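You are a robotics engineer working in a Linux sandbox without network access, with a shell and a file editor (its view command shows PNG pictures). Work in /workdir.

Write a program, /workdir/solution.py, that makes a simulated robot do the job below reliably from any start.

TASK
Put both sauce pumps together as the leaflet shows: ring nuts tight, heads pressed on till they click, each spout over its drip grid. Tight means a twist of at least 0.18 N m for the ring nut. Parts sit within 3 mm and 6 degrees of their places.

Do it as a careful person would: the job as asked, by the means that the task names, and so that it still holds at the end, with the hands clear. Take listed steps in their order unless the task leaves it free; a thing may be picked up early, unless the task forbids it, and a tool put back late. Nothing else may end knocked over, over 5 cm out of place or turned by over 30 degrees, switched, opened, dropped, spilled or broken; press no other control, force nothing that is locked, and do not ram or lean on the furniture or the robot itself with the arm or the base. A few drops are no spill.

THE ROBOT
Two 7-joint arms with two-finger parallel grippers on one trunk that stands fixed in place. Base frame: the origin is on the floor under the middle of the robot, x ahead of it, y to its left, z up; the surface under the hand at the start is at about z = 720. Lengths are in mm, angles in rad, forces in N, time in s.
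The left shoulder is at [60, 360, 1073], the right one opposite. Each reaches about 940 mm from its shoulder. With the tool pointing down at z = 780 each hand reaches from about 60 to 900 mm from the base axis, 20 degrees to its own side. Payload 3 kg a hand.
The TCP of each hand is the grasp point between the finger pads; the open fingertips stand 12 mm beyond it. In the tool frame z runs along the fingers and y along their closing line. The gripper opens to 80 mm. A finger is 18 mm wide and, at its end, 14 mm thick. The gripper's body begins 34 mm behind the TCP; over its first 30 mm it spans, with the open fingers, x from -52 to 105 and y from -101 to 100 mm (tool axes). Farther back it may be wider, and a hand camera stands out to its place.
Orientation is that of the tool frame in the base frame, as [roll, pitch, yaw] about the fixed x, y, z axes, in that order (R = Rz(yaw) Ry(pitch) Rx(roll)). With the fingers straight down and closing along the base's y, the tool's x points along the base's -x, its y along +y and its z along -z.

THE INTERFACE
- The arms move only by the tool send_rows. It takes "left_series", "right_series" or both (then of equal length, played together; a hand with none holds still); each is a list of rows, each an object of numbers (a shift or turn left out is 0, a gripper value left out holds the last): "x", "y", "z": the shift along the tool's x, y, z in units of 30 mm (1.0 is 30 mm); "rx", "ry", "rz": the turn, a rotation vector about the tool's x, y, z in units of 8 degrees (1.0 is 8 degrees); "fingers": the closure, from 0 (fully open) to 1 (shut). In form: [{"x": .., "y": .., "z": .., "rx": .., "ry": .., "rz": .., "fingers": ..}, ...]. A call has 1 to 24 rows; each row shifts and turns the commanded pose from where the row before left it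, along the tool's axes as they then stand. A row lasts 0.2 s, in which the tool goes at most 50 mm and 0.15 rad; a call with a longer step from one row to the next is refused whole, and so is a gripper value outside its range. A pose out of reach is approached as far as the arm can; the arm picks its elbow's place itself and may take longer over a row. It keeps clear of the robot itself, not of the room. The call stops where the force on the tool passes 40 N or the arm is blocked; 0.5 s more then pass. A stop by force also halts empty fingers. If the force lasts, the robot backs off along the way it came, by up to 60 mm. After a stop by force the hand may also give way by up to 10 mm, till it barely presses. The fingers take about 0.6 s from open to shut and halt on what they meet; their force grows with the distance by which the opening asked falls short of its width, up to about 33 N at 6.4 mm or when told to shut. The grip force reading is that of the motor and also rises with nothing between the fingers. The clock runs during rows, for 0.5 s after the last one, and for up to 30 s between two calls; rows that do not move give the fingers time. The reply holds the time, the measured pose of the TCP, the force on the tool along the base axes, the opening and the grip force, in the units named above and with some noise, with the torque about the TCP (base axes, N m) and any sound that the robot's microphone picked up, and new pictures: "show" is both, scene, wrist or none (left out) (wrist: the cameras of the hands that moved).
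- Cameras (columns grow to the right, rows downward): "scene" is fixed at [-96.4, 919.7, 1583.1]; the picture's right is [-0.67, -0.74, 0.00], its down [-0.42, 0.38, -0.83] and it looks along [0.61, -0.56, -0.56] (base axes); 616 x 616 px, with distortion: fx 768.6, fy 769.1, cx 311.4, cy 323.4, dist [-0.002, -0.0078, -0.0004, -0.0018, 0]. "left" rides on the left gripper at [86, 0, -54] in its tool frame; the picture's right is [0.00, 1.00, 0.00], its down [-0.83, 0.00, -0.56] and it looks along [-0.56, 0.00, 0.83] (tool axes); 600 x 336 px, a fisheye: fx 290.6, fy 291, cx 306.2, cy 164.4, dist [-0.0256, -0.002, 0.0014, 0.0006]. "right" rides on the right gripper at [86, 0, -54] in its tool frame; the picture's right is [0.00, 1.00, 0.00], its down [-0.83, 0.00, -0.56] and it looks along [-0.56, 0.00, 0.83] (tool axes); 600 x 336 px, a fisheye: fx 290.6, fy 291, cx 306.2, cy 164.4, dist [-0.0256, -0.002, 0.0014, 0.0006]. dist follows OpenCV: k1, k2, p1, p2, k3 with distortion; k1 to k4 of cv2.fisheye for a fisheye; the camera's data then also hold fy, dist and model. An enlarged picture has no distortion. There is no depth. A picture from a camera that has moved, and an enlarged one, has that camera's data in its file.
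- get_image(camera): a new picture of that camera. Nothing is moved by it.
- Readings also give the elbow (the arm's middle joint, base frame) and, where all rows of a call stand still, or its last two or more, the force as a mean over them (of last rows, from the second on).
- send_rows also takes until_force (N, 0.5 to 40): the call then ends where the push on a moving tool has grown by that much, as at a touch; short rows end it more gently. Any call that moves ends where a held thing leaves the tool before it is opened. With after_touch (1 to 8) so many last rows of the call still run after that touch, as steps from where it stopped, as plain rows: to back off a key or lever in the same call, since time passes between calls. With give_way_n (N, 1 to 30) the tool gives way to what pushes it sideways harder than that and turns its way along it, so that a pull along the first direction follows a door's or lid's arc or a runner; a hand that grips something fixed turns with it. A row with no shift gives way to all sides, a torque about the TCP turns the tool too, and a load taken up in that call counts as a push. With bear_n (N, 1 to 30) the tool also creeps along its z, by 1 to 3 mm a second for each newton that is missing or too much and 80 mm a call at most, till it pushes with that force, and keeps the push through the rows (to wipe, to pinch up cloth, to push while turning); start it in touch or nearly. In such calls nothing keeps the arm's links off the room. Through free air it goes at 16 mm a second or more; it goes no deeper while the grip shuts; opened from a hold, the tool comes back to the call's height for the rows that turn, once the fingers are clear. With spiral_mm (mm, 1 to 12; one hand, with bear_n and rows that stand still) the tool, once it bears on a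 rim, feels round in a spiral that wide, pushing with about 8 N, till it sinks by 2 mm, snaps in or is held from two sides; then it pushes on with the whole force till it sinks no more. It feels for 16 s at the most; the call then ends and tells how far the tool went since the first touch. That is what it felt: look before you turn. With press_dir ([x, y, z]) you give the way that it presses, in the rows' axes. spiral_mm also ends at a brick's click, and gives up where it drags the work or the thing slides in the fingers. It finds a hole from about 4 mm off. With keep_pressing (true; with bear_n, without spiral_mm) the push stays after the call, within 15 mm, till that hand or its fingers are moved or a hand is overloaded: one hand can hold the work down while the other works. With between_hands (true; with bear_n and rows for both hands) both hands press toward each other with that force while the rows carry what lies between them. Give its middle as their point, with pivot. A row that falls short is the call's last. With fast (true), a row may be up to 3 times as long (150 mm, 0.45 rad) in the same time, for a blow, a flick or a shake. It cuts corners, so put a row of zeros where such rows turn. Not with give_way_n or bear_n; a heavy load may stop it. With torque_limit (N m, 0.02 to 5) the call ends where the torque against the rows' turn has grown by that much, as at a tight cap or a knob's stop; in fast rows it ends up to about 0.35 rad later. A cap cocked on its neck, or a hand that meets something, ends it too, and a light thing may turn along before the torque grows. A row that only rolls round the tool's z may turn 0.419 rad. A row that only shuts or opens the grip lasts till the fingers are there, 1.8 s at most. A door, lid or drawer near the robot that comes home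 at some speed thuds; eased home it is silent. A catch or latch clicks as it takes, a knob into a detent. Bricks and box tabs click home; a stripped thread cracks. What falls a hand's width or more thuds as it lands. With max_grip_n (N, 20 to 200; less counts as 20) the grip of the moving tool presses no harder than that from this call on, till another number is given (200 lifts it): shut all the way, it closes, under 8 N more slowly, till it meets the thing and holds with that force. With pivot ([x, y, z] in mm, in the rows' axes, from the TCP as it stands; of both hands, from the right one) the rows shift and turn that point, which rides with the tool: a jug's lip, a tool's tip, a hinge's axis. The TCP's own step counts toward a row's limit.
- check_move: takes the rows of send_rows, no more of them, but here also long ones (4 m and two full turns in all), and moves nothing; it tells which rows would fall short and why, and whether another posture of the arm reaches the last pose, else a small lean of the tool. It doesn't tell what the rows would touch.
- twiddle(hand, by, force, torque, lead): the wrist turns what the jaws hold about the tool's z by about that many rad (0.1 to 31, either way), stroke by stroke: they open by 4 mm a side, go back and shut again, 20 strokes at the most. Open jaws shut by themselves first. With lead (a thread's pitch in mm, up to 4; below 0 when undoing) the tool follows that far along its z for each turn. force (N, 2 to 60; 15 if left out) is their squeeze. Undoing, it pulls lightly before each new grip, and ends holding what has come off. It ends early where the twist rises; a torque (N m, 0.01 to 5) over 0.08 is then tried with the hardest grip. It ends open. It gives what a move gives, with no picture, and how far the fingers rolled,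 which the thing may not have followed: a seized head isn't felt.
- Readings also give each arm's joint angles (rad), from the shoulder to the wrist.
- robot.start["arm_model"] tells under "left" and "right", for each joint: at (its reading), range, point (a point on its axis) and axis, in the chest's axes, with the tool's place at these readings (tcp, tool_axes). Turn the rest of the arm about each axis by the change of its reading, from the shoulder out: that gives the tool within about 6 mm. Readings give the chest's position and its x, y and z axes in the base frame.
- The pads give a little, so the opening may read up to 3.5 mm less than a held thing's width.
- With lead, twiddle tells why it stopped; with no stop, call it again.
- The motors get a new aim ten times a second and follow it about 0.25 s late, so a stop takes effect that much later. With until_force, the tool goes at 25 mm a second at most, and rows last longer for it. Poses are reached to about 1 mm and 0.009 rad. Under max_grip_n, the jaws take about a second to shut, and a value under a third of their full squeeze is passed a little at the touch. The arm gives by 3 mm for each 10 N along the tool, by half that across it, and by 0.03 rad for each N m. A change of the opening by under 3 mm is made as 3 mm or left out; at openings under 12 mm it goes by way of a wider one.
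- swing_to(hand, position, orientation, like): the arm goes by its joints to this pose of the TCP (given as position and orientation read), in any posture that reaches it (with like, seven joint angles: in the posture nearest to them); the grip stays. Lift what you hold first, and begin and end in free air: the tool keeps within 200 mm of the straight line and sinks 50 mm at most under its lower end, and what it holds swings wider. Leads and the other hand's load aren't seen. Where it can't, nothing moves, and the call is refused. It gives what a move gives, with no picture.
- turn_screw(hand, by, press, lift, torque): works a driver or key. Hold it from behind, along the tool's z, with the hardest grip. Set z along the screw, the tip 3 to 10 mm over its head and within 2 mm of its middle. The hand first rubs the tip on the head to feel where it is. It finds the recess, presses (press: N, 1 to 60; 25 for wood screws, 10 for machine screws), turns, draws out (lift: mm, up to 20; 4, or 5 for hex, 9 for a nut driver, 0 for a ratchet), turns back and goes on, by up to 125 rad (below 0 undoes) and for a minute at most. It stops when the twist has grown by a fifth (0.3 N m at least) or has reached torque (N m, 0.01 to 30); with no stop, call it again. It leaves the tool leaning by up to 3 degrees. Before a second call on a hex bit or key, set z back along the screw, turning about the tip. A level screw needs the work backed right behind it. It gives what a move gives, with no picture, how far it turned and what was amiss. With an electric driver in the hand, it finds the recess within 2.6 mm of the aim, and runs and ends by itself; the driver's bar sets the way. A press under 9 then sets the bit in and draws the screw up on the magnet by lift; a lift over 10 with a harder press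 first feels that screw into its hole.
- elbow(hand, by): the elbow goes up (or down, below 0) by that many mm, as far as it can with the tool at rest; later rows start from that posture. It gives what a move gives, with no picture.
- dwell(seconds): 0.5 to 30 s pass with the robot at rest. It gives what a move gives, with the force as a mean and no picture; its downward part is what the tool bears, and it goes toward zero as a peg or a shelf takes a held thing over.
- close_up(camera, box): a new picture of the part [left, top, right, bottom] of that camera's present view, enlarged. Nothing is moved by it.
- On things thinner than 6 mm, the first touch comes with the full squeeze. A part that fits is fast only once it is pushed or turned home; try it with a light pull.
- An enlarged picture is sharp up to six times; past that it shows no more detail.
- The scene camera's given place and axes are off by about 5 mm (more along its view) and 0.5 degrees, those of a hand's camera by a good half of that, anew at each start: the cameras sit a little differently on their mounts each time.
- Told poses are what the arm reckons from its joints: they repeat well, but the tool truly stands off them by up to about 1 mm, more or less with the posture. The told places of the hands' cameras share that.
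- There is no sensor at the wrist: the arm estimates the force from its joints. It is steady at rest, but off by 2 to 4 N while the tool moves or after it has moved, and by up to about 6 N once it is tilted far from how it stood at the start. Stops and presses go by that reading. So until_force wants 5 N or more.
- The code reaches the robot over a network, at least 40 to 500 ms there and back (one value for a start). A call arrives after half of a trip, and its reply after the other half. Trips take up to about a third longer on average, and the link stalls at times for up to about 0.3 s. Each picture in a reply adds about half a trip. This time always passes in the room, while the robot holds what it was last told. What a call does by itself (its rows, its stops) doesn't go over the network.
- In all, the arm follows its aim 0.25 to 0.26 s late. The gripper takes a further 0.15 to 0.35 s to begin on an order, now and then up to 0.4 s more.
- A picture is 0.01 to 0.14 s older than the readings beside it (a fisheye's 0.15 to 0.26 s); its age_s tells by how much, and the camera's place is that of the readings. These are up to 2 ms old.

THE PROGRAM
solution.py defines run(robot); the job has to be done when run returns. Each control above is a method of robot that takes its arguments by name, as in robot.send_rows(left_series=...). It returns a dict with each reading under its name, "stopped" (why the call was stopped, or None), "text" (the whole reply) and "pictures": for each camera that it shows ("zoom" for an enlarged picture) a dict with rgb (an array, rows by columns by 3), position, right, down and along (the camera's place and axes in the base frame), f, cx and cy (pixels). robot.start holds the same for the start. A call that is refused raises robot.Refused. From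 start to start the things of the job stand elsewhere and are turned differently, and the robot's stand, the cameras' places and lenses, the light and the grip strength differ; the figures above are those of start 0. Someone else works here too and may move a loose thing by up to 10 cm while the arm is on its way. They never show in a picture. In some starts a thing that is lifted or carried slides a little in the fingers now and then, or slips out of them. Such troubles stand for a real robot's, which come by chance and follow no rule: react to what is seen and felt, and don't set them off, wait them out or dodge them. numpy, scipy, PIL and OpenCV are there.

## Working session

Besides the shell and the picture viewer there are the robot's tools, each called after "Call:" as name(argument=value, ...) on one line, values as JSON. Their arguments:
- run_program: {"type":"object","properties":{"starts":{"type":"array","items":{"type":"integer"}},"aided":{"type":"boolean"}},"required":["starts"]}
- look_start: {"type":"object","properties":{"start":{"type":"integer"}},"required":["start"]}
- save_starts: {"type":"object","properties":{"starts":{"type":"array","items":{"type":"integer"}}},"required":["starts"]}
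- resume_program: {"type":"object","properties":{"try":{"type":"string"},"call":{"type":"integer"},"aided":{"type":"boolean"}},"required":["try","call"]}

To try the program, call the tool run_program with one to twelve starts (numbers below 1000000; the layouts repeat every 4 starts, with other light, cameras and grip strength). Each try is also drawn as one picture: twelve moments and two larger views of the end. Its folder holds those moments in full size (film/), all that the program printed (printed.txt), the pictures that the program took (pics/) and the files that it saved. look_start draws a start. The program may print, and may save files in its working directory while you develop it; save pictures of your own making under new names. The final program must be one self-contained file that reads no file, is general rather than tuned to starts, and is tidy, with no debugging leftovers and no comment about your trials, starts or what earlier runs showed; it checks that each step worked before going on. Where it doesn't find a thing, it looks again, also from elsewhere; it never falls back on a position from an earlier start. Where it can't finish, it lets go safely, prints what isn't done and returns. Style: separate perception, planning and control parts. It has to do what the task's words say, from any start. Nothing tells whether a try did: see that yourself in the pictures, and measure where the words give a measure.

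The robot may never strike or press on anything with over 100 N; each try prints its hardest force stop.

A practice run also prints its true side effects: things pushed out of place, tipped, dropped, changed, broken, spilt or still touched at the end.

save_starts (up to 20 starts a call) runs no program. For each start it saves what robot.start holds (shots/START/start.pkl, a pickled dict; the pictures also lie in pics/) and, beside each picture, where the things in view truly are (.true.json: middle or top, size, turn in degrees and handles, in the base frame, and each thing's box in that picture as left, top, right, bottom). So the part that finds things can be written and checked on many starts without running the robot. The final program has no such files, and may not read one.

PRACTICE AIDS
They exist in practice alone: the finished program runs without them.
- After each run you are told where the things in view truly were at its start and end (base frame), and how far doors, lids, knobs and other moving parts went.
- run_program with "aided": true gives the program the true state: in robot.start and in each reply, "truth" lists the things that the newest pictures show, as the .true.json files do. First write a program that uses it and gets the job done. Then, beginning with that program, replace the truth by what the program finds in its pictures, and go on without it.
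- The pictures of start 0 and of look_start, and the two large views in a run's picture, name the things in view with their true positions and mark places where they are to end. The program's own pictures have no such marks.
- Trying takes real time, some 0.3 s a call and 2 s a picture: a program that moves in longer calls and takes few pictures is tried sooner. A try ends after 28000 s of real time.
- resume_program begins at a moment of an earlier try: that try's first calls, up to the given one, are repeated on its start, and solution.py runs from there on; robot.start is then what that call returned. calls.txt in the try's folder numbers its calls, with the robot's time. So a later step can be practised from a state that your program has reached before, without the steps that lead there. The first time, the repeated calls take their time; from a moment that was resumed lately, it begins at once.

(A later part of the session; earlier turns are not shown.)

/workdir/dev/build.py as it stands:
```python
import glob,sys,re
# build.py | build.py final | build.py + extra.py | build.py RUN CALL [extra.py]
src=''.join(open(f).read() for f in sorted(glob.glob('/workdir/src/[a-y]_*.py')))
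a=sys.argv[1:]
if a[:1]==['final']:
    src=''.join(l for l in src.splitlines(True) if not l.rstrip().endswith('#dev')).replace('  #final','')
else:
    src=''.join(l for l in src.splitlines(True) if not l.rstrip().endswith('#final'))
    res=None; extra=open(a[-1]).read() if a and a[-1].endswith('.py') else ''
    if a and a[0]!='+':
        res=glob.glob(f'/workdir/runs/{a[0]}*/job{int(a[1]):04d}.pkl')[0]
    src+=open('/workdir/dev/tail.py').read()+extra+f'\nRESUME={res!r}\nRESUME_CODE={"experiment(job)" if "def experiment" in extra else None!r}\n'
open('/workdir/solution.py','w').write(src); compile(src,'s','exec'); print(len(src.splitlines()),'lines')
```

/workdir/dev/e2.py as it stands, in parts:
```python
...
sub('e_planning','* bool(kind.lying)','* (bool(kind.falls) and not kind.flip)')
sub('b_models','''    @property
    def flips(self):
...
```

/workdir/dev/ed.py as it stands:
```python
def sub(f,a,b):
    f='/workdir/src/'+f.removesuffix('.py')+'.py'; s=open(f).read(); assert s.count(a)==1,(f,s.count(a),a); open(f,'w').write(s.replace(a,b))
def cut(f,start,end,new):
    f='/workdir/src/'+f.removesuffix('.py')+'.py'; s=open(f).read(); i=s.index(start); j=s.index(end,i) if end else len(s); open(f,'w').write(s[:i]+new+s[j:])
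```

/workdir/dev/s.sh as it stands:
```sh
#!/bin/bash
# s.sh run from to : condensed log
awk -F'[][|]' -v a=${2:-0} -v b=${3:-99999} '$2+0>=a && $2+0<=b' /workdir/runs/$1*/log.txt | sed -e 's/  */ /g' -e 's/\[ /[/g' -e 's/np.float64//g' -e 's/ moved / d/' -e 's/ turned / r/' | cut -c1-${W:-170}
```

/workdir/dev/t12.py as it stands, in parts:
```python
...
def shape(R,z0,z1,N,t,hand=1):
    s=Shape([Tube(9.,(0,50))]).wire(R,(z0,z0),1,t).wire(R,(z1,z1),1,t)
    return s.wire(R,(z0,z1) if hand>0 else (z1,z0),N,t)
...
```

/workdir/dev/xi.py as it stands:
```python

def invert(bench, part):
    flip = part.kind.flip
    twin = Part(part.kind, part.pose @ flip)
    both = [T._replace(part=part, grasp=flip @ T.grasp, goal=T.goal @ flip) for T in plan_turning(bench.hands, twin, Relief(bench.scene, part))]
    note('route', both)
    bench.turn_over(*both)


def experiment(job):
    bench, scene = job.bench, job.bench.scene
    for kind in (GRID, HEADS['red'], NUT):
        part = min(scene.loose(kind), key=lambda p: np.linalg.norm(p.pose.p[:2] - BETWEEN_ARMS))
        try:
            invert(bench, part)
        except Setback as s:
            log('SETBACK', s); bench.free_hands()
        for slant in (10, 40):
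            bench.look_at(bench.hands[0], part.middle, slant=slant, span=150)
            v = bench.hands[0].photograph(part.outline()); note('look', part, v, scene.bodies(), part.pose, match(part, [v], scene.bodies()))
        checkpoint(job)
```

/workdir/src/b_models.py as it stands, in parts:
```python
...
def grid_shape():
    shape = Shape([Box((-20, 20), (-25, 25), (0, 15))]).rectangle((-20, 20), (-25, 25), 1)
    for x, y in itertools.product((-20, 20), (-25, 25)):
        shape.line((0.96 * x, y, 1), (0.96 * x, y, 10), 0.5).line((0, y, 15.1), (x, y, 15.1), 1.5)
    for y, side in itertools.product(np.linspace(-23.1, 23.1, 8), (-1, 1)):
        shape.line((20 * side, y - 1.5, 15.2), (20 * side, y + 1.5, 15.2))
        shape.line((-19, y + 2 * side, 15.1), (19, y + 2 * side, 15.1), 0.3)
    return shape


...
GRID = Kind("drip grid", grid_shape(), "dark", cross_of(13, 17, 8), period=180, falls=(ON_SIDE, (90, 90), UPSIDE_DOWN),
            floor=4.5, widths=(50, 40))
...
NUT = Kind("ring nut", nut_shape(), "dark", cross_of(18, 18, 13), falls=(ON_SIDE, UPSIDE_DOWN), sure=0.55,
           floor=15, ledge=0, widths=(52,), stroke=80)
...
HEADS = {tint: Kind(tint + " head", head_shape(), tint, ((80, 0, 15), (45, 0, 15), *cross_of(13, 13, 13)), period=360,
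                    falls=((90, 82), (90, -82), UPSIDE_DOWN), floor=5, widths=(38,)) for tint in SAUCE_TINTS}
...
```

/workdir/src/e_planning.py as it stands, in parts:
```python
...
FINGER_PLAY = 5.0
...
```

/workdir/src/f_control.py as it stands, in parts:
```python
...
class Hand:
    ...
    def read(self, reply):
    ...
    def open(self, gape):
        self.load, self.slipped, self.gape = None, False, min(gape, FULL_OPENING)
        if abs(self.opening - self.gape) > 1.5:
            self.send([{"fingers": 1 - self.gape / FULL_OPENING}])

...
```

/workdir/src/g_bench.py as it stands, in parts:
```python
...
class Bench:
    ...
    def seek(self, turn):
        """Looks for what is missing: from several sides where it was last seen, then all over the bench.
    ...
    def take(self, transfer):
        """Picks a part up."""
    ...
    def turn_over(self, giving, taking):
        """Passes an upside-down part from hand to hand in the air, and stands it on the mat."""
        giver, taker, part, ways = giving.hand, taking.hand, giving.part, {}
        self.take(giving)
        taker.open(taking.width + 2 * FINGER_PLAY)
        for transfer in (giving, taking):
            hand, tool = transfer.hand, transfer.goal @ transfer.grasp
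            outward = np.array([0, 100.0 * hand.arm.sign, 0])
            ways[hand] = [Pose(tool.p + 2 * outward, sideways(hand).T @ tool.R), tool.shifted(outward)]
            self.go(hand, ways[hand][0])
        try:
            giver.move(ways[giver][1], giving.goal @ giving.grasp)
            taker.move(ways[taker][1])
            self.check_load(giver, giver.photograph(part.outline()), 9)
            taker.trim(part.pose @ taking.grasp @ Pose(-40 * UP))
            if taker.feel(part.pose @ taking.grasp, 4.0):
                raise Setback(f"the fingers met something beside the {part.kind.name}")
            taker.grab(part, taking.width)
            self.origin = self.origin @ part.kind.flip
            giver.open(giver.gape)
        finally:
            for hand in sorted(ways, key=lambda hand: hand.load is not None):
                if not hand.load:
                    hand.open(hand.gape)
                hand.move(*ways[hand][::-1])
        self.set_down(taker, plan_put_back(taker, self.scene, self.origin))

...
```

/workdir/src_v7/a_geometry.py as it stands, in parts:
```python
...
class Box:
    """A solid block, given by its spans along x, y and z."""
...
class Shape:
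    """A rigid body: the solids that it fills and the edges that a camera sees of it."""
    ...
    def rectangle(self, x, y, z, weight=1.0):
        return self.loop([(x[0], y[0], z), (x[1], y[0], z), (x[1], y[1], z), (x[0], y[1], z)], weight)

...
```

```bash
cd /workdir; W=210 dev/s.sh 033 | head -150
```

```text
[33|0] route drip grid pass right cost 0.5 tilt -0 yaw 91->120 to [640. -2. 943.]
[33|0] route drip grid pass left cost 4.0 tilt 0 yaw -179->0 to [640. -2. 943.]
[34|41] send_ l 6 [429.4 450.3 1059.5] F [2.1 1. 0.3] M [0.02 0.38 -0.09] w 79.9 
[35|44] swing r 0 [620.6 52.2 910.2] F [-0.3 -0.7 0. ] M [0.09 -0.12 0.04] w 79.9 [0.6 0.6 0. 1.6 -0. 0.9 -0.9]
[36|44] send_ r 1 [620.8 53. 885.3] F [-0.8 -0.2 0.1] M [-0.1 0.02 -0.16] w 79.9 
[39|46] * flipped 0.78 0.51
[39|46] * confirm drip grid 0.78 at [621.3 88. 723. ] d[0.6 1.8 0. ] r[-0. -0. 0.1] lean 0.0 o0039_1
[40|48] send_ r 1 {'fingers': (0.38)} [620.8 52.6 884.1] F [-0.9 0.1 -0.1] M [-0.06 -0.03 0.01] w 50.0 
[41|49] send_ r 4 [621.2 88.1 769.6] F [0.8 -0.7 -1.1] M [-0.09 0.06 -0.03] w 50.0 
[43|50] * flipped 1.01 0.83
[43|50] * confirm drip grid 1.01 at [620.3 87.9 723. ] d[-1. -0.1 0. ] r[0. -0. -0.1] lean 0.0 o0043_2
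[44|51] send_ r 1 [620.5 87.8 760.5] F [0.6 0. -0.6] M [-0.02 0.05 0.13] w 50.0 
[45|53] send_ r 6 {'until_force': 7.0} [620.2 87.7 739.1] F [-0.2 -0.1 -0.4] M [0.12 -0.08 -0.07] w 50.0 
[46|54] send_ r 1 {'max_grip_n': 200, 'fingers': (0.56)} [620.2 87.7 739.3] F [0.2 -0.2 -0.5] M [0.15 -0.06 -0.07] w 39.2 
[47|55] send_ r 1 [620.2 87.7 768.9] F [-0.4 -0.4 0. ] M [-0.09 -0.05 -0.2 ] w 39.6 
[48|56] send_ l 1 {'fingers': (0.25)} [429.8 450.2 1060. ] F [0.8 1.2 0.2] M [-0.1 0.2 -0.01] w 60.1 
[48|56] * carry 33 [30. 30. 46. 46. 46. 46. 46. 42. 54. 129. 204.]
[49|62] send_ r 24 [657.7 -136.9 779.5] F [0.1 0.7 -1.2] M [-0.18 0.01 0.05] w 39.2 [0.8 0.8 -0.4 1.8 0.5 0.7 0.8]
[50|64] send_ r 9 [639.5 -218.3 943.5] F [1.1 -0.1 -1.3] M [0.1 0.18 0.02] w 39.2 [1. 0.4 -0.8 2. 0.4 0.9 1.6]
[51|67] swing l 0 [639.3 201. 1019.4] F [1.9 0.9 -0.6] M [-0.02 0.17 -0.02] w 60.1 [0.2 0.2 0.1 1.9 -0. 1. 0.3]
[52|69] send_ l 3 [639.9 199.9 943.6] F [0.7 0.9 0.2] M [-0.07 0.17 0. ] w 60.1 
[53|73] send_ r 17 [640.3 -17.4 943. ] F [0.5 -0.9 -0.9] M [-0.04 -0.09 -0.15] w 39.2 [0.4 0.6 -0.2 1.9 1.9 1.5 0.6]
[54|77] send_ l 14 [639.5 99.9 942.3] F [0.1 0.8 0. ] M [0.31 0.28 -0.08] w 60.1 [-0.3 0.7 0.4 1.9 1.5 1.3 -1. ]
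[57|78] * in hand drip grid 0.98 at [640.2 -1.2 942.3] d[-0.1 0.3 -0.5] r[-0.7 0.1 0.1] lean 89.3 o0057_3
[58|80] send_ l 2 [640.1 39.8 941.7] F [0.1 0.5 0.3] M [0.29 0.16 -0.22] w 60.1 
[59|82] send_ l 10 {'until_force': 7.0} [640.2 0.3 941.6] F [0.3 0.2 -0.4] M [0.16 0.26 -0.1 ] w 60.1 
[60|84] send_ l 1 {'max_grip_n': 200, 'fingers': (0.43)} [640.2 -0.1 942.8] F [-0.2 0.7 3.3] M [0.03 0.17 -0.06] w 49.3 
[61|85] send_ r 1 {'fingers': (0.38)} [640.4 -17.5 942.6] F [-0.2 0. -1.6] M [-0.05 -0.08 -0.16] w 50.4 
[62|89] send_ r 17 [639.5 -218.4 943.1] F [0. 0.3 -1.1] M [-0.09 -0.02 -0.06] w 50.4 [1. 0.4 -0.8 2. 0.4 0.9 1.6]
[63|93] send_ l 17 [640. 200.2 943.6] F [-0.1 0. 0.7] M [-0.01 -0.17 0.13] w 49.3 [0.3 0.3 0. 2. -0. 0.8 0.3]
[64|95] send_ r 3 [638.7 -217.9 1020.1] F [-0.2 0.1 -0.6] M [-0.02 -0.08 -0.07] w 50.4 
[65|98] swing r 0 [430. -450.2 1059.9] F [0. -0.2 0. ] M [0.07 0.02 -0.11] w 50.4 [-0.2 -0.5 -0. 2.6 -0. 1. -0.2]
[65|98] * carry 32 [220. 170. 95. 77. 77. 77. 77. 77. 53. 53. 52.]
[66|104] send_ l 24 [666.7 107. 801.2] F [0.6 0.9 1.1] M [-0.08 0.22 0.11] w 49.3 [-0. 0.8 0.4 1.8 -0.5 0.7 -1.7]
[67|106] send_ l 8 [620.6 87.7 764.5] F [0.5 1.1 -0.1] M [-0.09 0.25 0.01] w 49.3 
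[69|107] * in hand drip grid 0.42 at [616.7 87.7 761.4] d[-3.9 0. -1.9] r[0.4 -6.5 -1.1] lean 173.4 o0069_4
[70|108] send_ l 2 [624.2 88. 746.5] F [-0.3 0.4 -1. ] M [0.02 0.04 0.09] w 49.3 
[71|111] send_ l 11 {'until_force': 7.0} [624.3 88.3 741.6] F [-0.2 -0.8 -0.6] M [0.27 0.11 0.1 ] w 49.3 STOP:stopped in row 10 (left hand): the force on the tool changed by as much as was asked; the commanded 
[72|112] send_ l 1 {'fingers': (0.25)} [624.3 88.3 741.5] F [-0.3 -0.9 -0.8] M [0.25 0.1 0.06] w 60.5 
[73|113] send_ l 1 [624. 88. 777.6] F [1.6 1.2 -0.8] M [-0.1 0.31 -0.07] w 60.5 
[75|114] * flipped 0.65 0.52
[75|114] * confirm drip grid 0.65 at [620.2 86.7 738. ] d[-0.2 -1.2 0. ] r[0. 0. 0.3] lean 180.0 o0075_5
[76|116] send_ l 4 [625.5 88.2 913.6] F [0.7 1.1 -2.2] M [-0.08 0.17 -0.04] w 60.5 
[77|120] swing l 0 [430.3 450.4 1060.1] F [1.3 -0.4 0. ] M [0.17 0.25 -0.04] w 60.5 [-0.2 -0.5 -0. 2.6 -0. 1. -0.2]
[78|123] swing r 0 [661.7 79.4 911.5] F [1.3 -0.2 -0.6] M [-0.11 0.14 0.01] w 50.4 [0.6 0.9 0.1 1.1 0.1 1.3 0.8]
[79|124] send_ r 2 [661.6 79.6 849.3] F [1.1 0. -0.3] M [-0.07 -0.07 0.06] w 50.4 
[81|125] * look drip grid 0.44 at [620.2 86.7 738. ] d[0. 0. 0.] r[0. 0. 0.] lean 180.0 o0081_6
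[82|127] send_ r 2 [611.9 87.4 841. ] F [0. 0.6 -0.4] M [-0.08 0.08 0.16] w 50.4 
[85|128] * look drip grid 0.34 at [620.2 86.7 738. ] d[0. 0. 0.] r[0. 0. 0.] lean 180.0 o0085_7
[85|128] ==== checkpoint 0 call 85 real 84 cpu 4
[85|128] route red head pass left cost 0.7 tilt -0 yaw -20->-0 to [640. -9. 943.]
[85|128] route red head pass right cost 4.0 tilt 0 yaw -100->0 to [640. -9. 943.]
[86|131] send_ r 2 [612.1 88.1 910.3] F [0.2 -0.3 -0.5] M [-0.04 0.01 -0.05] w 50.4 
[87|134] swing r 0 [429.4 -449.9 1059.7] F [1.1 -0.2 0.5] M [0.19 0.08 -0.1 ] w 50.4 [-0.2 -0.5 -0. 2.6 -0. 1. -0.2]
[88|136] swing l 0 [589.2 -58.2 910.1] F [0.8 2.5 -1.1] M [-0.26 0.24 0.17] w 60.5 [0.7 0.6 0. 1.7 -0. 0.9 0.3]
[89|137] send_ l 1 [589. -58.2 890.2] F [0.4 1.2 0.6] M [-0.01 0.26 0.03] w 60.5 
[91|138] * flipped 0.87 0.86
[91|138] * confirm red head 0.87 at [601.9 -36.9 723. ] d[0.3 0.3 0. ] r[-0. 0. 0.2] lean 0.0 o0091_8
[92|139] send_ l 1 {'fingers': (0.4)} [588.8 -58.2 890.2] F [0.5 1.3 0.5] M [-0.01 0.29 0.02] w 48.2 
[93|141] send_ l 4 [598.5 -35.8 781.3] F [0.7 0.6 -0.2] M [0.02 0.11 0.09] w 48.2 
[95|142] * flipped 0.80 0.71
[95|142] * confirm red head 0.80 at [602.4 -37.1 723. ] d[0.5 -0.1 0. ] r[0. 0. -0.2] lean 0.0 o0095_9
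[96|143] send_ l 1 [598.1 -35.2 771. ] F [1.3 1. 0.2] M [-0.16 0.35 0.09] w 48.2 
[97|145] send_ l 8 {'until_force': 7.0} [598.4 -35.7 740. ] F [0.3 0.1 1.3] M [0.04 0.1 -0.03] w 48.2 
[98|146] send_ l 1 {'max_grip_n': 200, 'fingers': (0.58)} [598.4 -35.5 739.9] F [0.2 0.1 1.3] M [0.06 0.1 0.01] w 37.4 
[99|147] send_ l 1 [597.8 -34.7 769.2] F [0.6 1.8 -1.1] M [0. 0.13 0.02] w 38.2 
[100|148] send_ r 1 {'fingers': (0.4)} [430.2 -449.9 1060.1] F [0.1 -0.4 -0.1] M [0.15 0.1 0.04] w 50.4 STOP:stopped in row 1 (left hand): the held thing left the tool; the commanded pose is now the measured on
[100|148] * carry 19 [30. 46. 87. 112. 112. 182. 207.]
[101|152] send_ l 19 [639.2 208.2 947.4] F [-0.3 -0.9 -0.3] M [0.15 -0.06 0.05] w 33.1 [0.7 0.3 -0.4 2. 0.2 0.8 1.5]
[101|152] SETBACK the red head slipped out of the fingers
[102|153] send_ r 1 {'fingers': (0.4)} [430.1 -449.8 1060.2] F [0.5 -0.7 0. ] M [0.21 0.08 0.03] w 47.2 
[103|154] send_ l 1 {'fingers': (0.4)} [639.4 208. 947.3] F [-0.2 -0.9 -0.3] M [0.14 -0.05 0.04] w 47.9 
[104|158] swing l 0 [429.6 450.3 1060.1] F [0. -0.6 -0.1] M [0.19 -0.02 0.1 ] w 47.9 [-0.2 -0.5 -0. 2.6 -0. 1. -0.2]
[105|162] swing r 0 [619.2 208.2 994.5] F [-0.2 -0.4 -1.4] M [0.18 -0.16 -0.09] w 47.2 [1. 0.6 -0.3 1.6 -0.3 0.2 -2.6]
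[108|163] * look red head 0.06 at [639.9 212.4 930.5] d[0. 0. 0.] r[0. 0. 0.] lean 0.1 o0108_0
[109|165] send_ r 1 [597.9 194.8 988. ] F [0.2 0.1 -2.8] M [0.36 0.01 -0.02] w 47.2 
[112|166] * look red head 0.01 at [639.9 212.4 930.5] d[0. 0. 0.] r[0. 0. 0.] lean 0.1 o0112_1
[112|166] ==== checkpoint 0 call 112 real 112 cpu 7
[112|166] route ring nut pass right cost 0.4 tilt 5 yaw 10->-90 to [640. -1. 943.]
[112|166] route ring nut pass left cost 4.0 tilt -0 yaw 100->0 to [640. -1. 943.]
[113|172] swing r 0 [722.8 -46. 922.7] F [0.2 -0.7 -0.1] M [-0.04 0.12 -0.08] w 47.2 [0.4 0.7 0. 1.4 -0. 1. 0.3]
[114|173] send_ r 1 [723.3 -45.7 908.4] F [1.3 -0.8 0.3] M [0.05 0.02 -0.07] w 47.2 
[117|175] * flipped 0.84 0.49
[117|175] * confirm ring nut 0.84 at [718.8 -45.8 723. ] d[-0.4 0.8 0. ] r[-0. 0. -0.] lean 0.0 o0117_2
[118|176] send_ r 1 {'fingers': (0.22)} [722.9 -46. 907.6] F [1.1 -0.8 -0.1] M [0.03 -0.03 -0.04] w 62.3 
[119|178] send_ r 4 [718.3 -45.7 781.7] F [0.1 -0.1 0.3] M [0.07 -0.03 0.06] w 62.3 
[122|179] * flipped 0.95 0.59
[122|179] * confirm ring nut 0.95 at [719.1 -45.7 723. ] d[0.3 0.1 0. ] r[0. -0. -0.] lean 0.0 o0122_3
[123|180] send_ r 1 [719.4 -45.7 771.1] F [0.2 -0.4 -0.1] M [0.02 0.07 0.33] w 62.3 
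[124|182] send_ r 6 {'until_force': 7.0} [719.2 -45.6 749.9] F [-0.1 -0.3 0.1] M [0.03 0.03 0.1 ] w 62.3 
[125|183] send_ r 1 {'max_grip_n': 200, 'fingers': (0.41)} [719.2 -45.6 749.9] F [0. -0.3 -0.1] M [0.04 0.03 0.12] w 50.8 
[126|184] send_ r 1 [719. -45.9 779.9] F [-1.3 -0.6 0.4] M [0.11 0. -0.01] w 50.8 
[127|186] send_ l 1 {'fingers': (0.22)} [430. 450.2 1060. ] F [-0.2 0.9 -0.5] M [0.01 0.07 0.05] w 61.9 
[127|186] * carry 19 [30. 30. 30. 30. 93. 168. 193.]
[128|190] send_ r 19 [640.6 -228.4 943.1] F [-0.3 -0.4 -0.4] M [-0.15 -0.11 -0.12] w 50.8 [0.7 0.4 -0.5 2. 0.1 0.9 1.7]
[129|192] swing l 0 [640.1 199.8 1019.4] F [-0.3 1.9 0.7] M [-0.16 0. -0.07] w 61.9 [0.3 0.2 -0. 1.9 0. 1. 0.3]
[130|194] send_ l 3 [639.9 200.5 942.8] F [-0.5 -0.2 -0.7] M [0.09 0.04 0.07] w 61.9 
[131|198] send_ r 17 [641.5 -28.4 942.8] F [0.6 0.4 -0.7] M [-0.16 -0.01 -0.06] w 50.8 [0.3 0.6 -0. 1.9 1.7 1.4 0.6]
[132|202] send_ l 14 [639.7 99.6 942.2] F [0.5 -0.6 0.3] M [0.23 0.21 -0.06] w 61.9 [-0.3 0.7 0.4 1.9 1.5 1.3 -1. ]
[135|203] * in hand ring nut 0.63 at [641.1 -2.5 942.9] d[-0.3 -1.5 -0.3] r[-0.2 0. 0.4] lean 89.9 o0135_4
[136|205] send_ l 2 [641.2 39.1 942.4] F [-0.7 -0.3 0. ] M [0.18 0.09 0.02] w 61.9 
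[137|205] send_ l 1 [640.7 37.7 942.5] F [-0.8 -0.2 0. ] M [0.24 0.17 0.02] w 61.9 
[138|206] send_ l 1 [640.7 37.7 942.5] F [-0.8 -0.2 -0.1] M [0.23 0.17 0.03] w 61.9 
[139|210] send_ l 10 {'until_force': 7.0} [640.8 -2.1 943.3] F [-0.2 0.8 -1. ] M [0.07 0.3 -0.01] w 61.9 
[140|211] send_ l 1 {'max_grip_n': 200, 'fingers': (0.41)} [641.1 -2.1 943.4] F [-2.2 0.3 -0.5] M [0.1 0.31 0. ] w 51.1 
[141|212] send_ r 1 {'fingers': (0.22)} [641.6 -28.2 943. ] F [-0.3 -0.1 -0.5] M [-0.16 0.01 -0.14] w 61.9 
[142|216] send_ r 17 [640.4 -227.9 943.3] F [-0.7 -1. -0.5] M [0.16 0. -0.05] w 61.9 [0.7 0.3 -0.5 2. 0.1 0.8 1.7]
[143|220] send_ l 17 [640.7 200.8 942.8] F [-0.3 1.3 -1. ] M [-0.11 -0.05 0.08] w 50.8 [0.3 0.3 0. 2. -0. 0.8 0.3]
[144|222] send_ r 3 [640. -228.4 1019.7] F [0.1 0.1 -1.1] M [-0.04 0.03 -0.14] w 61.9 
[145|225] swing r 0 [429.7 -450.2 1060.1] F [0.8 0.5 0.4] M [0.03 0.1 0.08] w 61.9 [-0.2 -0.5 -0. 2.6 -0. 1. -0.2]
[145|225] * carry 19 [219. 169. 94. 61. 60. 57. 51.]
[146|230] send_ l 19 [718.7 -45.6 774.7] F [-0.2 0.5 1.3] M [0.01 0.1 0.1 ] w 50.8 [0.4 1.2 0.3 1. -0.3 1. -0.7]
[149|231] * in hand ring nut 0.63 at [718.8 -47.3 776.2] d[0.3 -1.8 2.2] r[0.6 -0.8 0. ] lean 179.0 o0149_5
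[150|233] send_ l 1 [718.4 -44.4 753.5] F [0.6 1.3 1.3] M [-0.13 0.2 0.05] w 50.8 
[151|235] send_ l 11 {'until_force': 7.0} [718.2 -44.1 748.5] F [-0.4 0.7 2.3] M [-0.1 0.15 0.12] w 50.8 STOP:stopped in row 10 (left hand): the force on the tool changed by as much as was asked; the commanded 
[152|236] send_ l 1 {'fingers': (0.22)} [718.2 -44.1 748.4] F [-0.1 0.6 1.9] M [-0.11 0.15 0.12] w 61.9 
[153|237] send_ l 2 [718.6 -43.9 787.6] F [-0.6 0.9 -0.7] M [-0.09 0. -0.04] w 61.9 
[156|239] * flipped 0.83 0.65
[156|239] * confirm ring nut 0.83 at [718.4 -45.5 749. ] d[-0.7 0.2 0. ] r[-0. -0. -0.] lean 180.0 o0156_6
[157|241] send_ l 4 [718.9 -43. 910.1] F [-0.6 0.5 0.5] M [-0.2 -0.02 0.09] w 61.9 
[158|244] swing l 0 [429.6 450.5 1060.3] F [0.7 0.7 -1.1] M [0.06 0.19 0.06] w 61.9 [-0.2 -0.5 -0. 2.6 -0. 1. -0.2]
[159|248] swing r 0 [754.8 -66.1 911.2] F [0.7 -0.4 -0.4] M [0. -0.1 0.03] w 61.9 [0.3 0.9 0.1 1. 0.1 1.3 0.9]
[160|249] send_ r 2 [754.9 -66.7 854.7] F [0.2 -1. 0.3] M [0.05 0.1 0.09] w 61.9 
[163|250] * look ring nut 0.50 at [718.4 -45.5 749. ] d[0. 0. 0.] r[0. 0. 0.] lean 180.0 o0163_7
[164|252] send_ r 2 [710.8 -42. 846.2] F [1.3 -1.4 -1.5] M [0.01 -0.02 0.1 ] w 61.9 
[167|254] * look ring nut 0.58 at [718.4 -45.5 749. ] d[0. 0. 0.] r[0. 0. 0.] lean 180.0 o0167_8
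[167|254] ==== checkpoint 0 call 167 real 191 cpu 10
[167|254] END real 191 cpu 10
```

View /workdir/runs/033_start58/film.png

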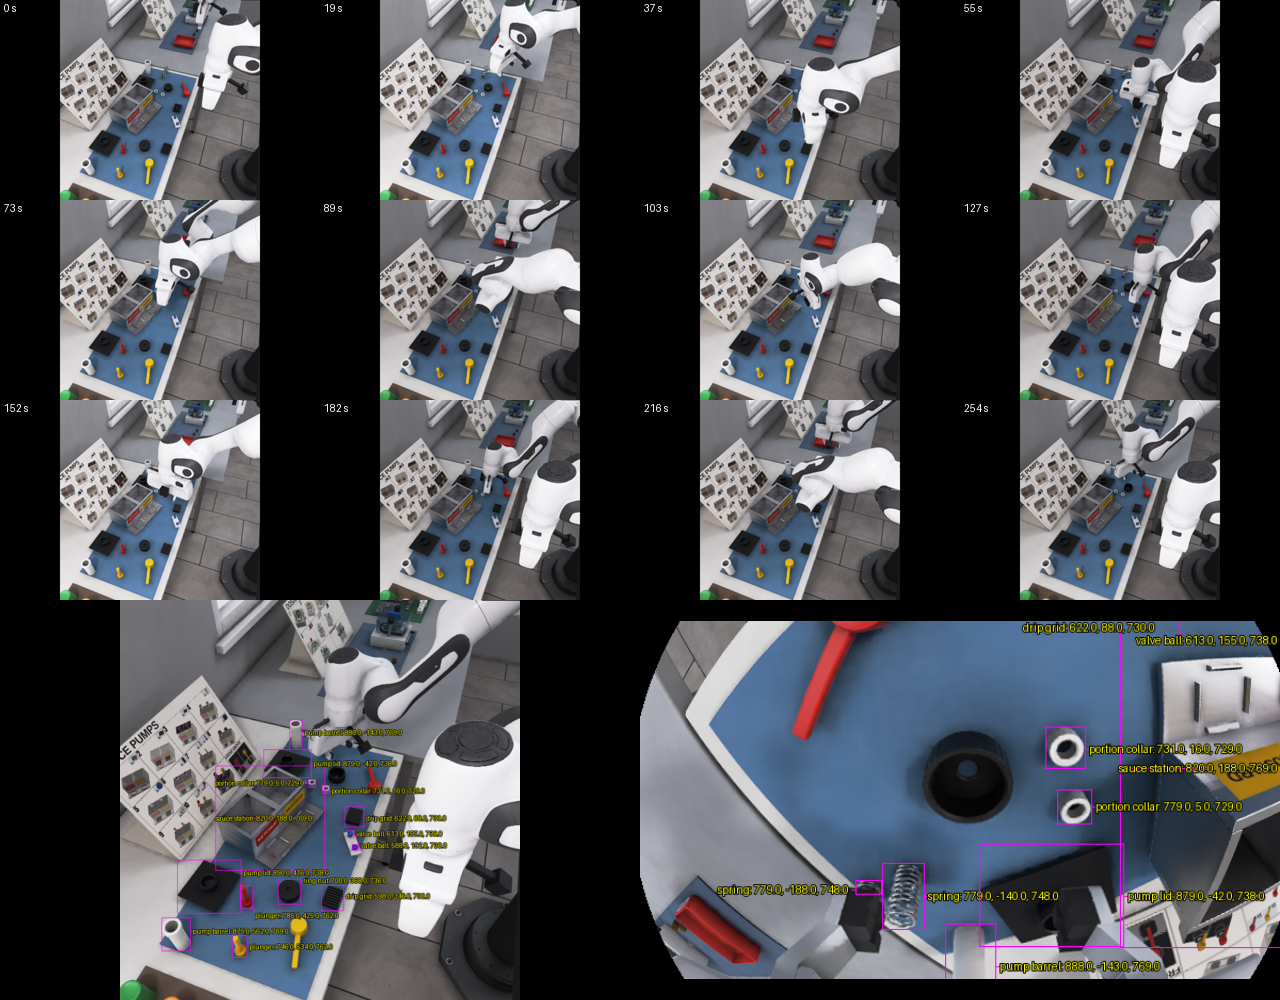

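```bash
cd /workdir; cat dev/m.py; python3 dev/m.py 033 500 4 o0043_2 o0057_3 o0069_4 o0075_5 o0081_6 o0085_7 o0163_7 o0156_6
```

```text
import sys,glob,cv2,numpy as np,os
# usage: m.py run size cols names...
run=glob.glob(f'/workdir/runs/{sys.argv[1]}*')[0]; size,cols=int(sys.argv[2]),int(sys.argv[3]); ims=[]
for n in sys.argv[4:]:
    if ':' in n: r,n=n.split(':'); run=glob.glob(f'/workdir/runs/{r}*')[0]
    f=sorted(glob.glob(f'{run}/{n}*.jpg')+glob.glob(f'{run}/{n}*.png'))[0]; im=cv2.imread(f); im=cv2.resize(im,(size,size*im.shape[0]//im.shape[1]),interpolation=cv2.INTER_AREA)
    c=np.zeros((size,size,3),np.uint8); c[:im.shape[0]]=im[:size]; cv2.putText(c,os.path.basename(f)[:-4],(4,14),0,.45,(0,255,255),1); ims.append(c)
while len(ims)%cols: ims.append(ims[0]*0)
cv2.imwrite('/workdir/dev/m.png',np.vstack([np.hstack(ims[i:i+cols]) for i in range(0,len(ims),cols)]))
```

View /workdir/dev/m.png

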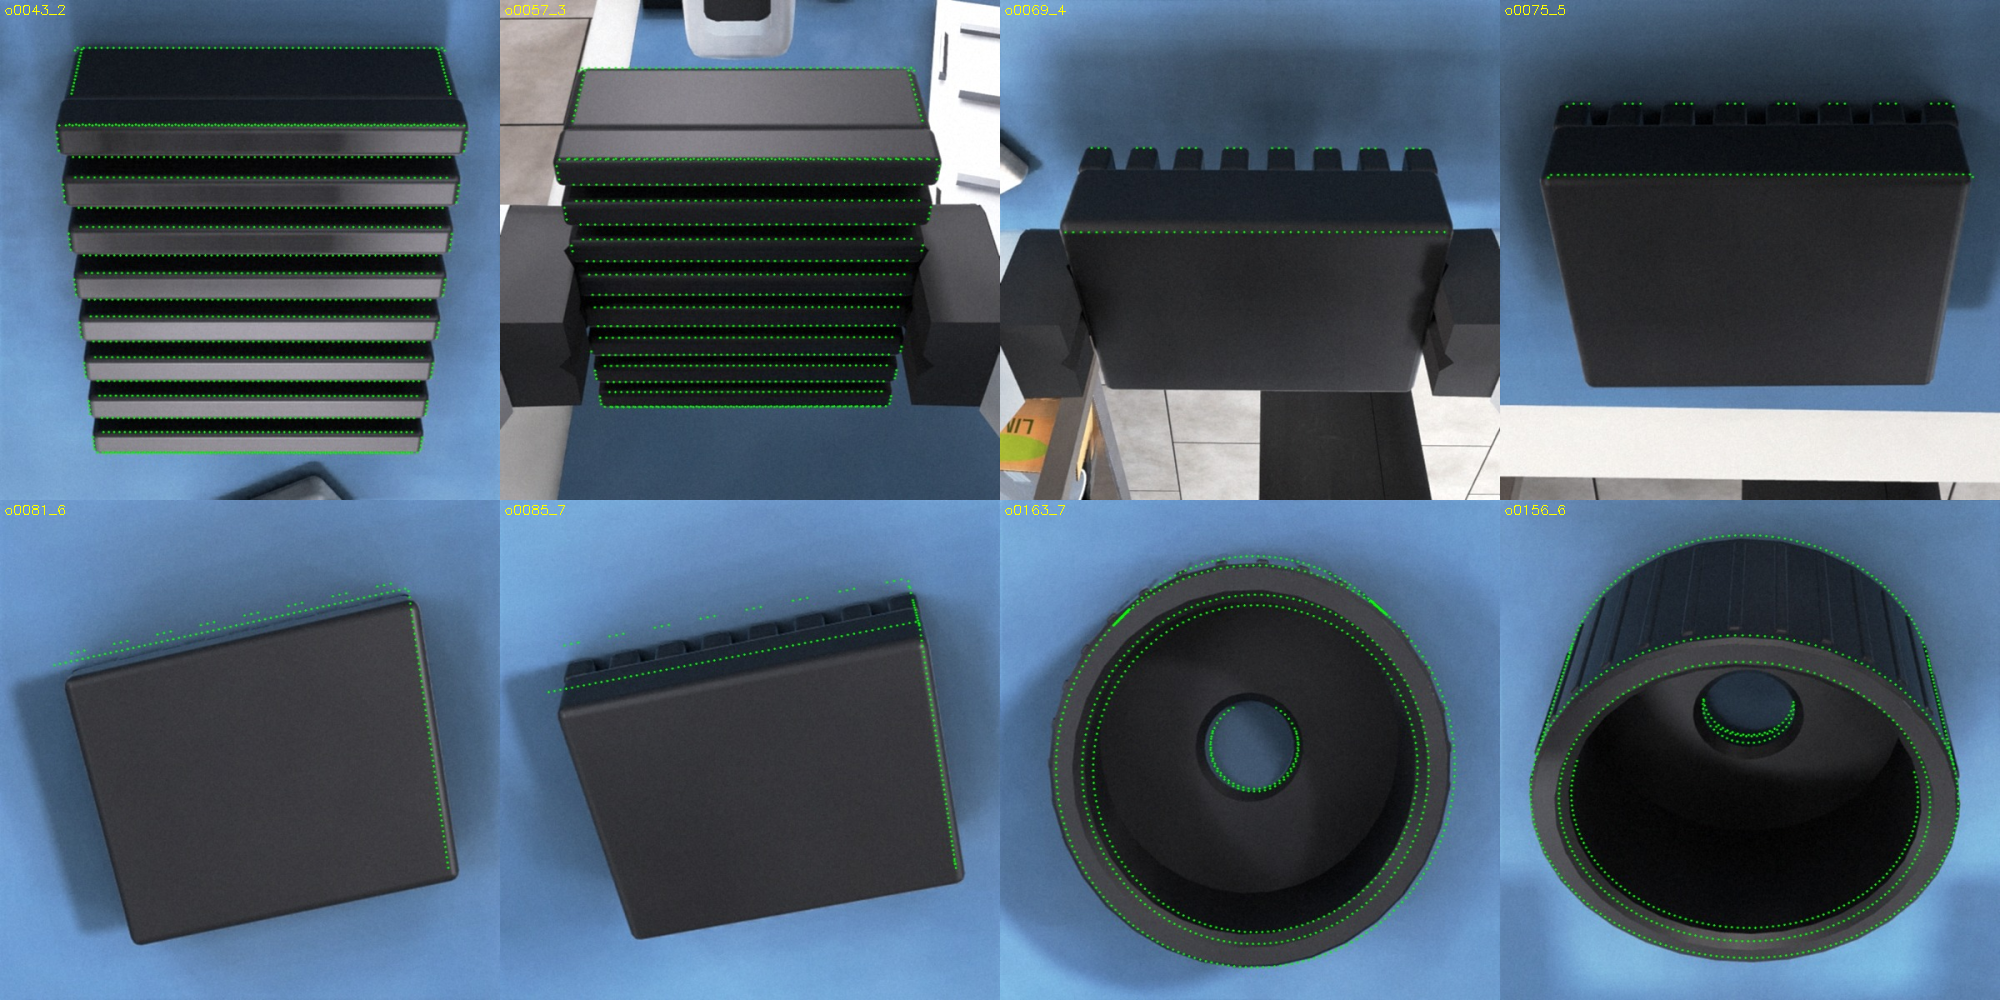

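```bash
cd /workdir/dev; python3 - <<'EOF'
from ed import *
sub('g_bench','''        self.take(giving)
        taker.open(taking.width + 2 * FINGER_PLAY)
''','''        taker.open(taking.width + 2 * FINGER_PLAY)
        self.take(giving)
''')
sub('b_models','''    shape = Shape([Box((-20, 20), (-25, 25), (0, 15))]).rectangle((-20, 20), (-25, 25), 1)
''','''    shape = Shape([Box((-20, 20), (-25, 25), (0, 15))]).rectangle((-20, 20), (-25, 25), 1)
    shape.rectangle((-19.3, 19.3), (-24.5, 24.5), 0.1)
''')
s=open('xi.py').read()
s=s.replace("    for kind in (GRID, HEADS['red'], NUT):","    scene.last_seen = np.array([600., -30, 723]); bench.seek(0)\n    for kind in (HEADS['red'],):")
open('xi.py','w').write(s)
EOF
python3 build.py 033 167 xi.py
```

```text
2608 lines
```

Call:
resume_program(try="033_start58", call=167)

```text
start 58: the program ran to its end; ended at 357 s after 75 calls; force stops 1, the hardest at 48 N; side effects: none; picture: runs/034_start58/film.png
truly, at the start (base frame, mm): sauce station middle [820.0, 188.0, 769.0], turned -104.0 degrees; drip grid middle [598.0, 346.0, 730.0], turned -91.0 degrees; pump lid middle [890.0, 416.0, 738.0], turned -94.0 degrees; pump barrel middle [875.0, 562.0, 769.0], turned -89.0 degrees; valve ball middle [588.0, 192.0, 738.0], turned -56.0 degrees; spring middle [779.0, -140.0, 748.0], turned -113.0 degrees; plunger middle [785.0, 425.0, 762.0], turned -121.0 degrees; portion collar middle [779.0, 5.0, 729.0], turned -111.0 degrees; drip grid middle [620.0, 86.0, 730.0], turned -89.0 degrees; pump lid middle [879.0, -42.0, 738.0], turned -94.0 degrees; pump barrel middle [888.0, -143.0, 769.0], turned -125.0 degrees; valve ball middle [613.0, 155.0, 738.0], turned -56.0 degrees; spring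 middle [779.0, -188.0, 748.0], turned -98.0 degrees; plunger middle [746.0, 534.0, 762.0], turned -57.0 degrees; portion collar middle [731.0, 16.0, 729.0], turned -74.0 degrees; ring nut middle [700.0, 368.0, 736.0], turned -88.0 degrees
truly, at the end (base frame, mm): sauce station middle [820.0, 188.0, 769.0], turned -104.0 degrees; drip grid middle [598.0, 346.0, 730.0], turned -91.0 degrees; pump lid middle [890.0, 416.0, 738.0], turned -94.0 degrees; pump barrel middle [875.0, 562.0, 769.0], turned -89.0 degrees; valve ball middle [588.0, 192.0, 738.0], turned -56.0 degrees; spring middle [779.0, -140.0, 748.0], turned -113.0 degrees; plunger middle [785.0, 425.0, 762.0], turned -121.0 degrees; portion collar middle [779.0, 5.0, 729.0], turned -111.0 degrees; drip grid middle [622.0, 88.0, 730.0], turned 92.0 degrees; pump lid middle [879.0, -42.0, 738.0], turned -94.0 degrees; pump barrel middle [888.0, -143.0, 769.0], turned -125.0 degrees; valve ball middle [613.0, 155.0, 738.0], turned -56.0 degrees; spring middle [779.0, -188.0, 748.0], turned -98.0 degrees; plunger middle [746.0, 534.0, 762.0], turned -57.0 degrees; portion collar middle [731.0, 16.0, 729.0], turned -74.0 degrees; ring nut middle [700.0, 368.0, 736.0], turned -88.0 degrees
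```

```bash
cd /workdir; W=210 dev/s.sh 034 | grep -v 'send_\|swing' ; W=210 dev/s.sh 034 | grep 'STOP\|fingers'
```

```text
[216|311] * sighting red head 0.88 at [639.6 209.7 749. ] d[0. 0. 0.] r[0. 0. 0.] lean 180.0 o0216_1
[216|311] * sighting red head 0.88 at [640.4 210.5 723. ] d[0. 0. 0.] r[0. 0. 0.] lean 0.0 o0216_2
[216|311] * sighting red head 0.72 at [640.1 210.9 749. ] d[0. 0. 0.] r[0. 0. 0.] lean 180.0 o0216_3
[216|311] route red head pass right cost inf tilt -60 yaw 40->66 to [640. 9. 943.]
[216|311] route red head pass left cost 4.0 tilt -0 yaw -0->0 to [640. 9. 943.]
[222|331] * flipped 0.82 0.84
[222|331] * confirm red head 0.82 at [640.1 213.1 749. ] d[0.5 3.4 0. ] r[-0. -0. 1.6] lean 180.0 o0222_4
[231|346] * flipped 0.00 0.00
[231|346] * confirm red head 0.00 at [636.5 210.8 749. ] d[-3.6 -2.3 0. ] r[0. 0. -1.4] lean 180.0 o0231_5
[231|346] SETBACK the red head is not where it was
[236|354] * look red head 0.70 at [636.5 210.8 749. ] d[0. 0. 0.] r[0. 0. 0.] lean 180.0 o0236_6
[239|357] * look red head 0.68 at [636.5 210.8 749. ] d[0. 0. 0.] r[0. 0. 0.] lean 180.0 o0239_7
[239|357] ==== checkpoint 0 call 239 real 87 cpu 19
[239|357] END real 87 cpu 19
[217|323] send_ l 1 {'fingers': (0.4)} [594.2 387.8 985.1] F [0.1 1.8 1.7] M [-0.01 0.19 0.09] w 47.9 stops so far: 1, the hardest at 48 N 
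[223|332] send_ r 1 {'fingers': (0.4)} [669.1 178.1 899.1] F [1. -1.3 -1.6] M [0.15 0.01 0.02] w 48.6 stops so far: 1, the hardest at 48 N 
```

```bash
cd /workdir; W=250 dev/s.sh 034 | grep -B3 -A3 'STOP\|48 N' | head -40; python3 dev/m.py 034 500 4 o0216_1 o0222_4 o0236_6 o0239_7
```

```text
[168|255] send_ r 6 [544.3 2.1 929.1] F [0.5 -0.3 0. ] M [0.09 0.02 0.15] w 62.6 stops so far: 1, the hardest at 48 N 
[169|256] send_ r 1 [544.4 2. 929.2] F [0.3 0.2 0.5] M [0.05 -0.07 0.15] w 62.6 stops so far: 1, the hardest at 48 N 
[171|258] send_ r 7 [686.2 -131.7 907.9] F [2.5 -1. -0.9] M [-0.1 0.12 0.15] w 62.6 stops so far: 1, the hardest at 48 N 
[172|259] send_ r 1 [685.7 -131.9 908.3] F [2.4 -1.2 0.2] M [-0.13 0.11 0.13] w 62.6 stops so far: 1, the hardest at 48 N 
[173|260] send_ r 1 [685.8 -131.9 908.3] F [2.4 -1.4 0.2] M [-0.12 0.12 0.14] w 62.6 stops so far: 1, the hardest at 48 N 
[175|262] send_ r 1 [685.8 -131.7 919.6] F [1.6 -0.7 0.1] M [-0.07 0.13 -0.09] w 62.6 stops so far: 1, the hardest at 48 N 
[176|265] swing r 0 [448.6 -156.1 929.1] F [-0.2 -0.6 -0.3] M [0.18 0.01 -0.08] w 62.6 stops so far: 1, the hardest at 48 N [0.5 -0.1 0. 2.7 0.1 0.4 -0.3]
[177|266] send_ r 1 [448.8 -156.1 929. ] F [-0.3 -0.7 -0.1] M [0.16 0.03 -0.07] w 62.6 stops so far: 1, the hardest at 48 N 
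[179|270] send_ r 8 [600.1 -165.2 877.4] F [0.3 -0.1 -0.2] M [-0.2 -0.07 0.1 ] w 62.6 stops so far: 1, the hardest at 48 N 
[180|270] send_ r 1 [600.2 -165.3 877.4] F [-0.3 -0.6 -0.4] M [-0.15 -0.16 0.09] w 62.6 stops so far: 1, the hardest at 48 N 
[182|273] send_ r 2 [599.9 -165.5 913.3] F [0.7 0. -1.3] M [0.19 0.05 -0.13] w 62.6 stops so far: 1, the hardest at 48 N 
[183|276] swing r 0 [651.9 -99.4 1026.8] F [0.8 -1.1 -0.6] M [0.01 -0.04 -0.16] w 62.6 stops so far: 1, the hardest at 48 N [0.4 0.4 0. 1.6 0.1 1.3 0.4]
[184|277] send_ r 1 [651.5 -99.7 1026.8] F [0.6 -1.4 -0.8] M [0.05 -0.05 -0.12] w 62.6 stops so far: 1, the hardest at 48 N 
[185|278] send_ r 1 [651.5 -99.7 1026.8] F [0.6 -1.2 -0.8] M [0.03 -0.05 -0.12] w 62.6 stops so far: 1, the hardest at 48 N 
[187|280] send_ r 6 [602.2 -6.7 991.9] F [-0.3 -1.2 -0.2] M [0.24 -0.13 0.11] w 62.6 stops so far: 1, the hardest at 48 N 
[188|281] send_ r 1 [602.3 -6.9 992. ] F [-0.4 -1. -0.1] M [0.23 -0.13 0.13] w 62.6 stops so far: 1, the hardest at 48 N 
[190|283] swing r 0 [592.8 9. 993.5] F [0.6 0. -0.8] M [0.14 -0.06 0.04] w 62.6 stops so far: 1, the hardest at 48 N [0.6 0.4 -0. 1.8 -0.1 0.9 1.1]
[191|284] send_ r 1 [592.9 8.8 993.6] F [0.6 -0.2 -0.8] M [0.17 -0.07 0.04] w 62.6 stops so far: 1, the hardest at 48 N 
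[193|287] swing r 0 [430.1 -450.1 1059.8] F [0.3 -1. -1.5] M [0.2 0.16 0.04] w 62.6 stops so far: 1, the hardest at 48 N [-0.2 -0.5 -0. 2.6 -0. 1. -0.2]
[194|289] swing l 0 [599.6 78.3 1016.5] F [0.5 1.7 -0.7] M [-0.05 0.19 0.1 ] w 61.9 stops so far: 1, the hardest at 48 N [0.4 0.2 0.1 1.9 -0. 1. 0.1]
[195|290] send_ l 1 [600.1 78.6 1016.7] F [0.6 1.6 -0.8] M [-0.1 0.21 0.12] w 61.9 stops so far: 1, the hardest at 48 N 
[196|291] send_ l 1 [600.1 78.7 1016.8] F [0.7 1.7 -0.7] M [-0.1 0.21 0.13] w 61.9 stops so far: 1, the hardest at 48 N 
[198|293] swing l 0 [633.8 89.1 960. ] F [-0.2 1.7 0.9] M [-0.15 0.14 -0.11] w 61.9 stops so far: 1, the hardest at 48 N [0.7 0.3 -0.2 2. -0.3 0.7 1.3]
[199|294] send_ l 1 [633.6 89.2 959.8] F [-0.2 1.7 1.1] M [-0.15 0.12 -0.1 ] w 61.9 stops so far: 1, the hardest at 48 N 
[200|295] send_ l 1 [633.6 89.3 959.8] F [-0.2 1.7 1.1] M [-0.15 0.13 -0.11] w 61.9 stops so far: 1, the hardest at 48 N 
[202|298] send_ l 8 [699.5 191.5 1033.8] F [0.4 0.7 -2.4] M [-0.08 0.2 -0.06] w 61.9 stops so far: 1, the hardest at 48 N 
[203|298] send_ l 1 [699.4 191.5 1033.7] F [0.4 0.6 -2.4] M [-0.09 0.19 -0.06] w 61.9 stops so far: 1, the hardest at 48 N 
[205|301] send_ l 8 [679.8 321.3 987.9] F [0.3 -0.2 1. ] M [0.19 0.1 0.06] w 61.9 stops so far: 1, the hardest at 48 N 
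[206|302] send_ l 1 [679.8 321.6 988. ] F [-0.2 0.1 0.5] M [0.13 0.04 0.04] w 61.9 stops so far: 1, the hardest at 48 N 
[207|303] send_ l 1 [679.8 321.6 987.9] F [-0.3 0.1 0.5] M [0.15 0.04 0.04] w 61.9 stops so far: 1, the hardest at 48 N 
[209|305] send_ l 8 [661.6 471.8 1026.5] F [0.5 0.1 -1. ] M [0.04 0.11 0.02] w 61.9 stops so far: 1, the hardest at 48 N 
[210|306] send_ l 1 [661.9 471.2 1026.5] F [0.1 0.9 -1.1] M [-0.09 0.11 -0.03] w 61.9 stops so far: 1, the hardest at 48 N 
[211|307] send_ l 1 [661.9 471.2 1026.6] F [0.1 0.9 -0.9] M [-0.1 0.11 -0.04] w 61.9 stops so far: 1, the hardest at 48 N 
[213|309] send_ l 6 [594. 387.6 985.2] F [0. 1.6 1.5] M [0.01 0.19 0.1 ] w 61.9 stops so far: 1, the hardest at 48 N 
[214|310] send_ l 1 [594.2 387.8 985.1] F [0. 1.8 1.6] M [-0.02 0.19 0.09] w 61.9 stops so far: 1, the hardest at 48 N 
[215|311] send_ l 1 [594.2 387.8 985.1] F [0. 1.7 1.7] M [0. 0.18 0.09] w 61.9 stops so far: 1, the hardest at 48 N 
[216|311] * sighting red head 0.88 at [639.6 209.7 749. ] d[0. 0. 0.] r[0. 0. 0.] lean 180.0 o0216_1
[216|311] * sighting red head 0.88 at [640.4 210.5 723. ] d[0. 0. 0.] r[0. 0. 0.] lean 0.0 o0216_2
[216|311] * sighting red head 0.72 at [640.1 210.9 749. ] d[0. 0. 0.] r[0. 0. 0.] lean 180.0 o0216_3
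[216|311] route red head pass right cost inf tilt -60 yaw 40->66 to [640. 9. 943.]
```

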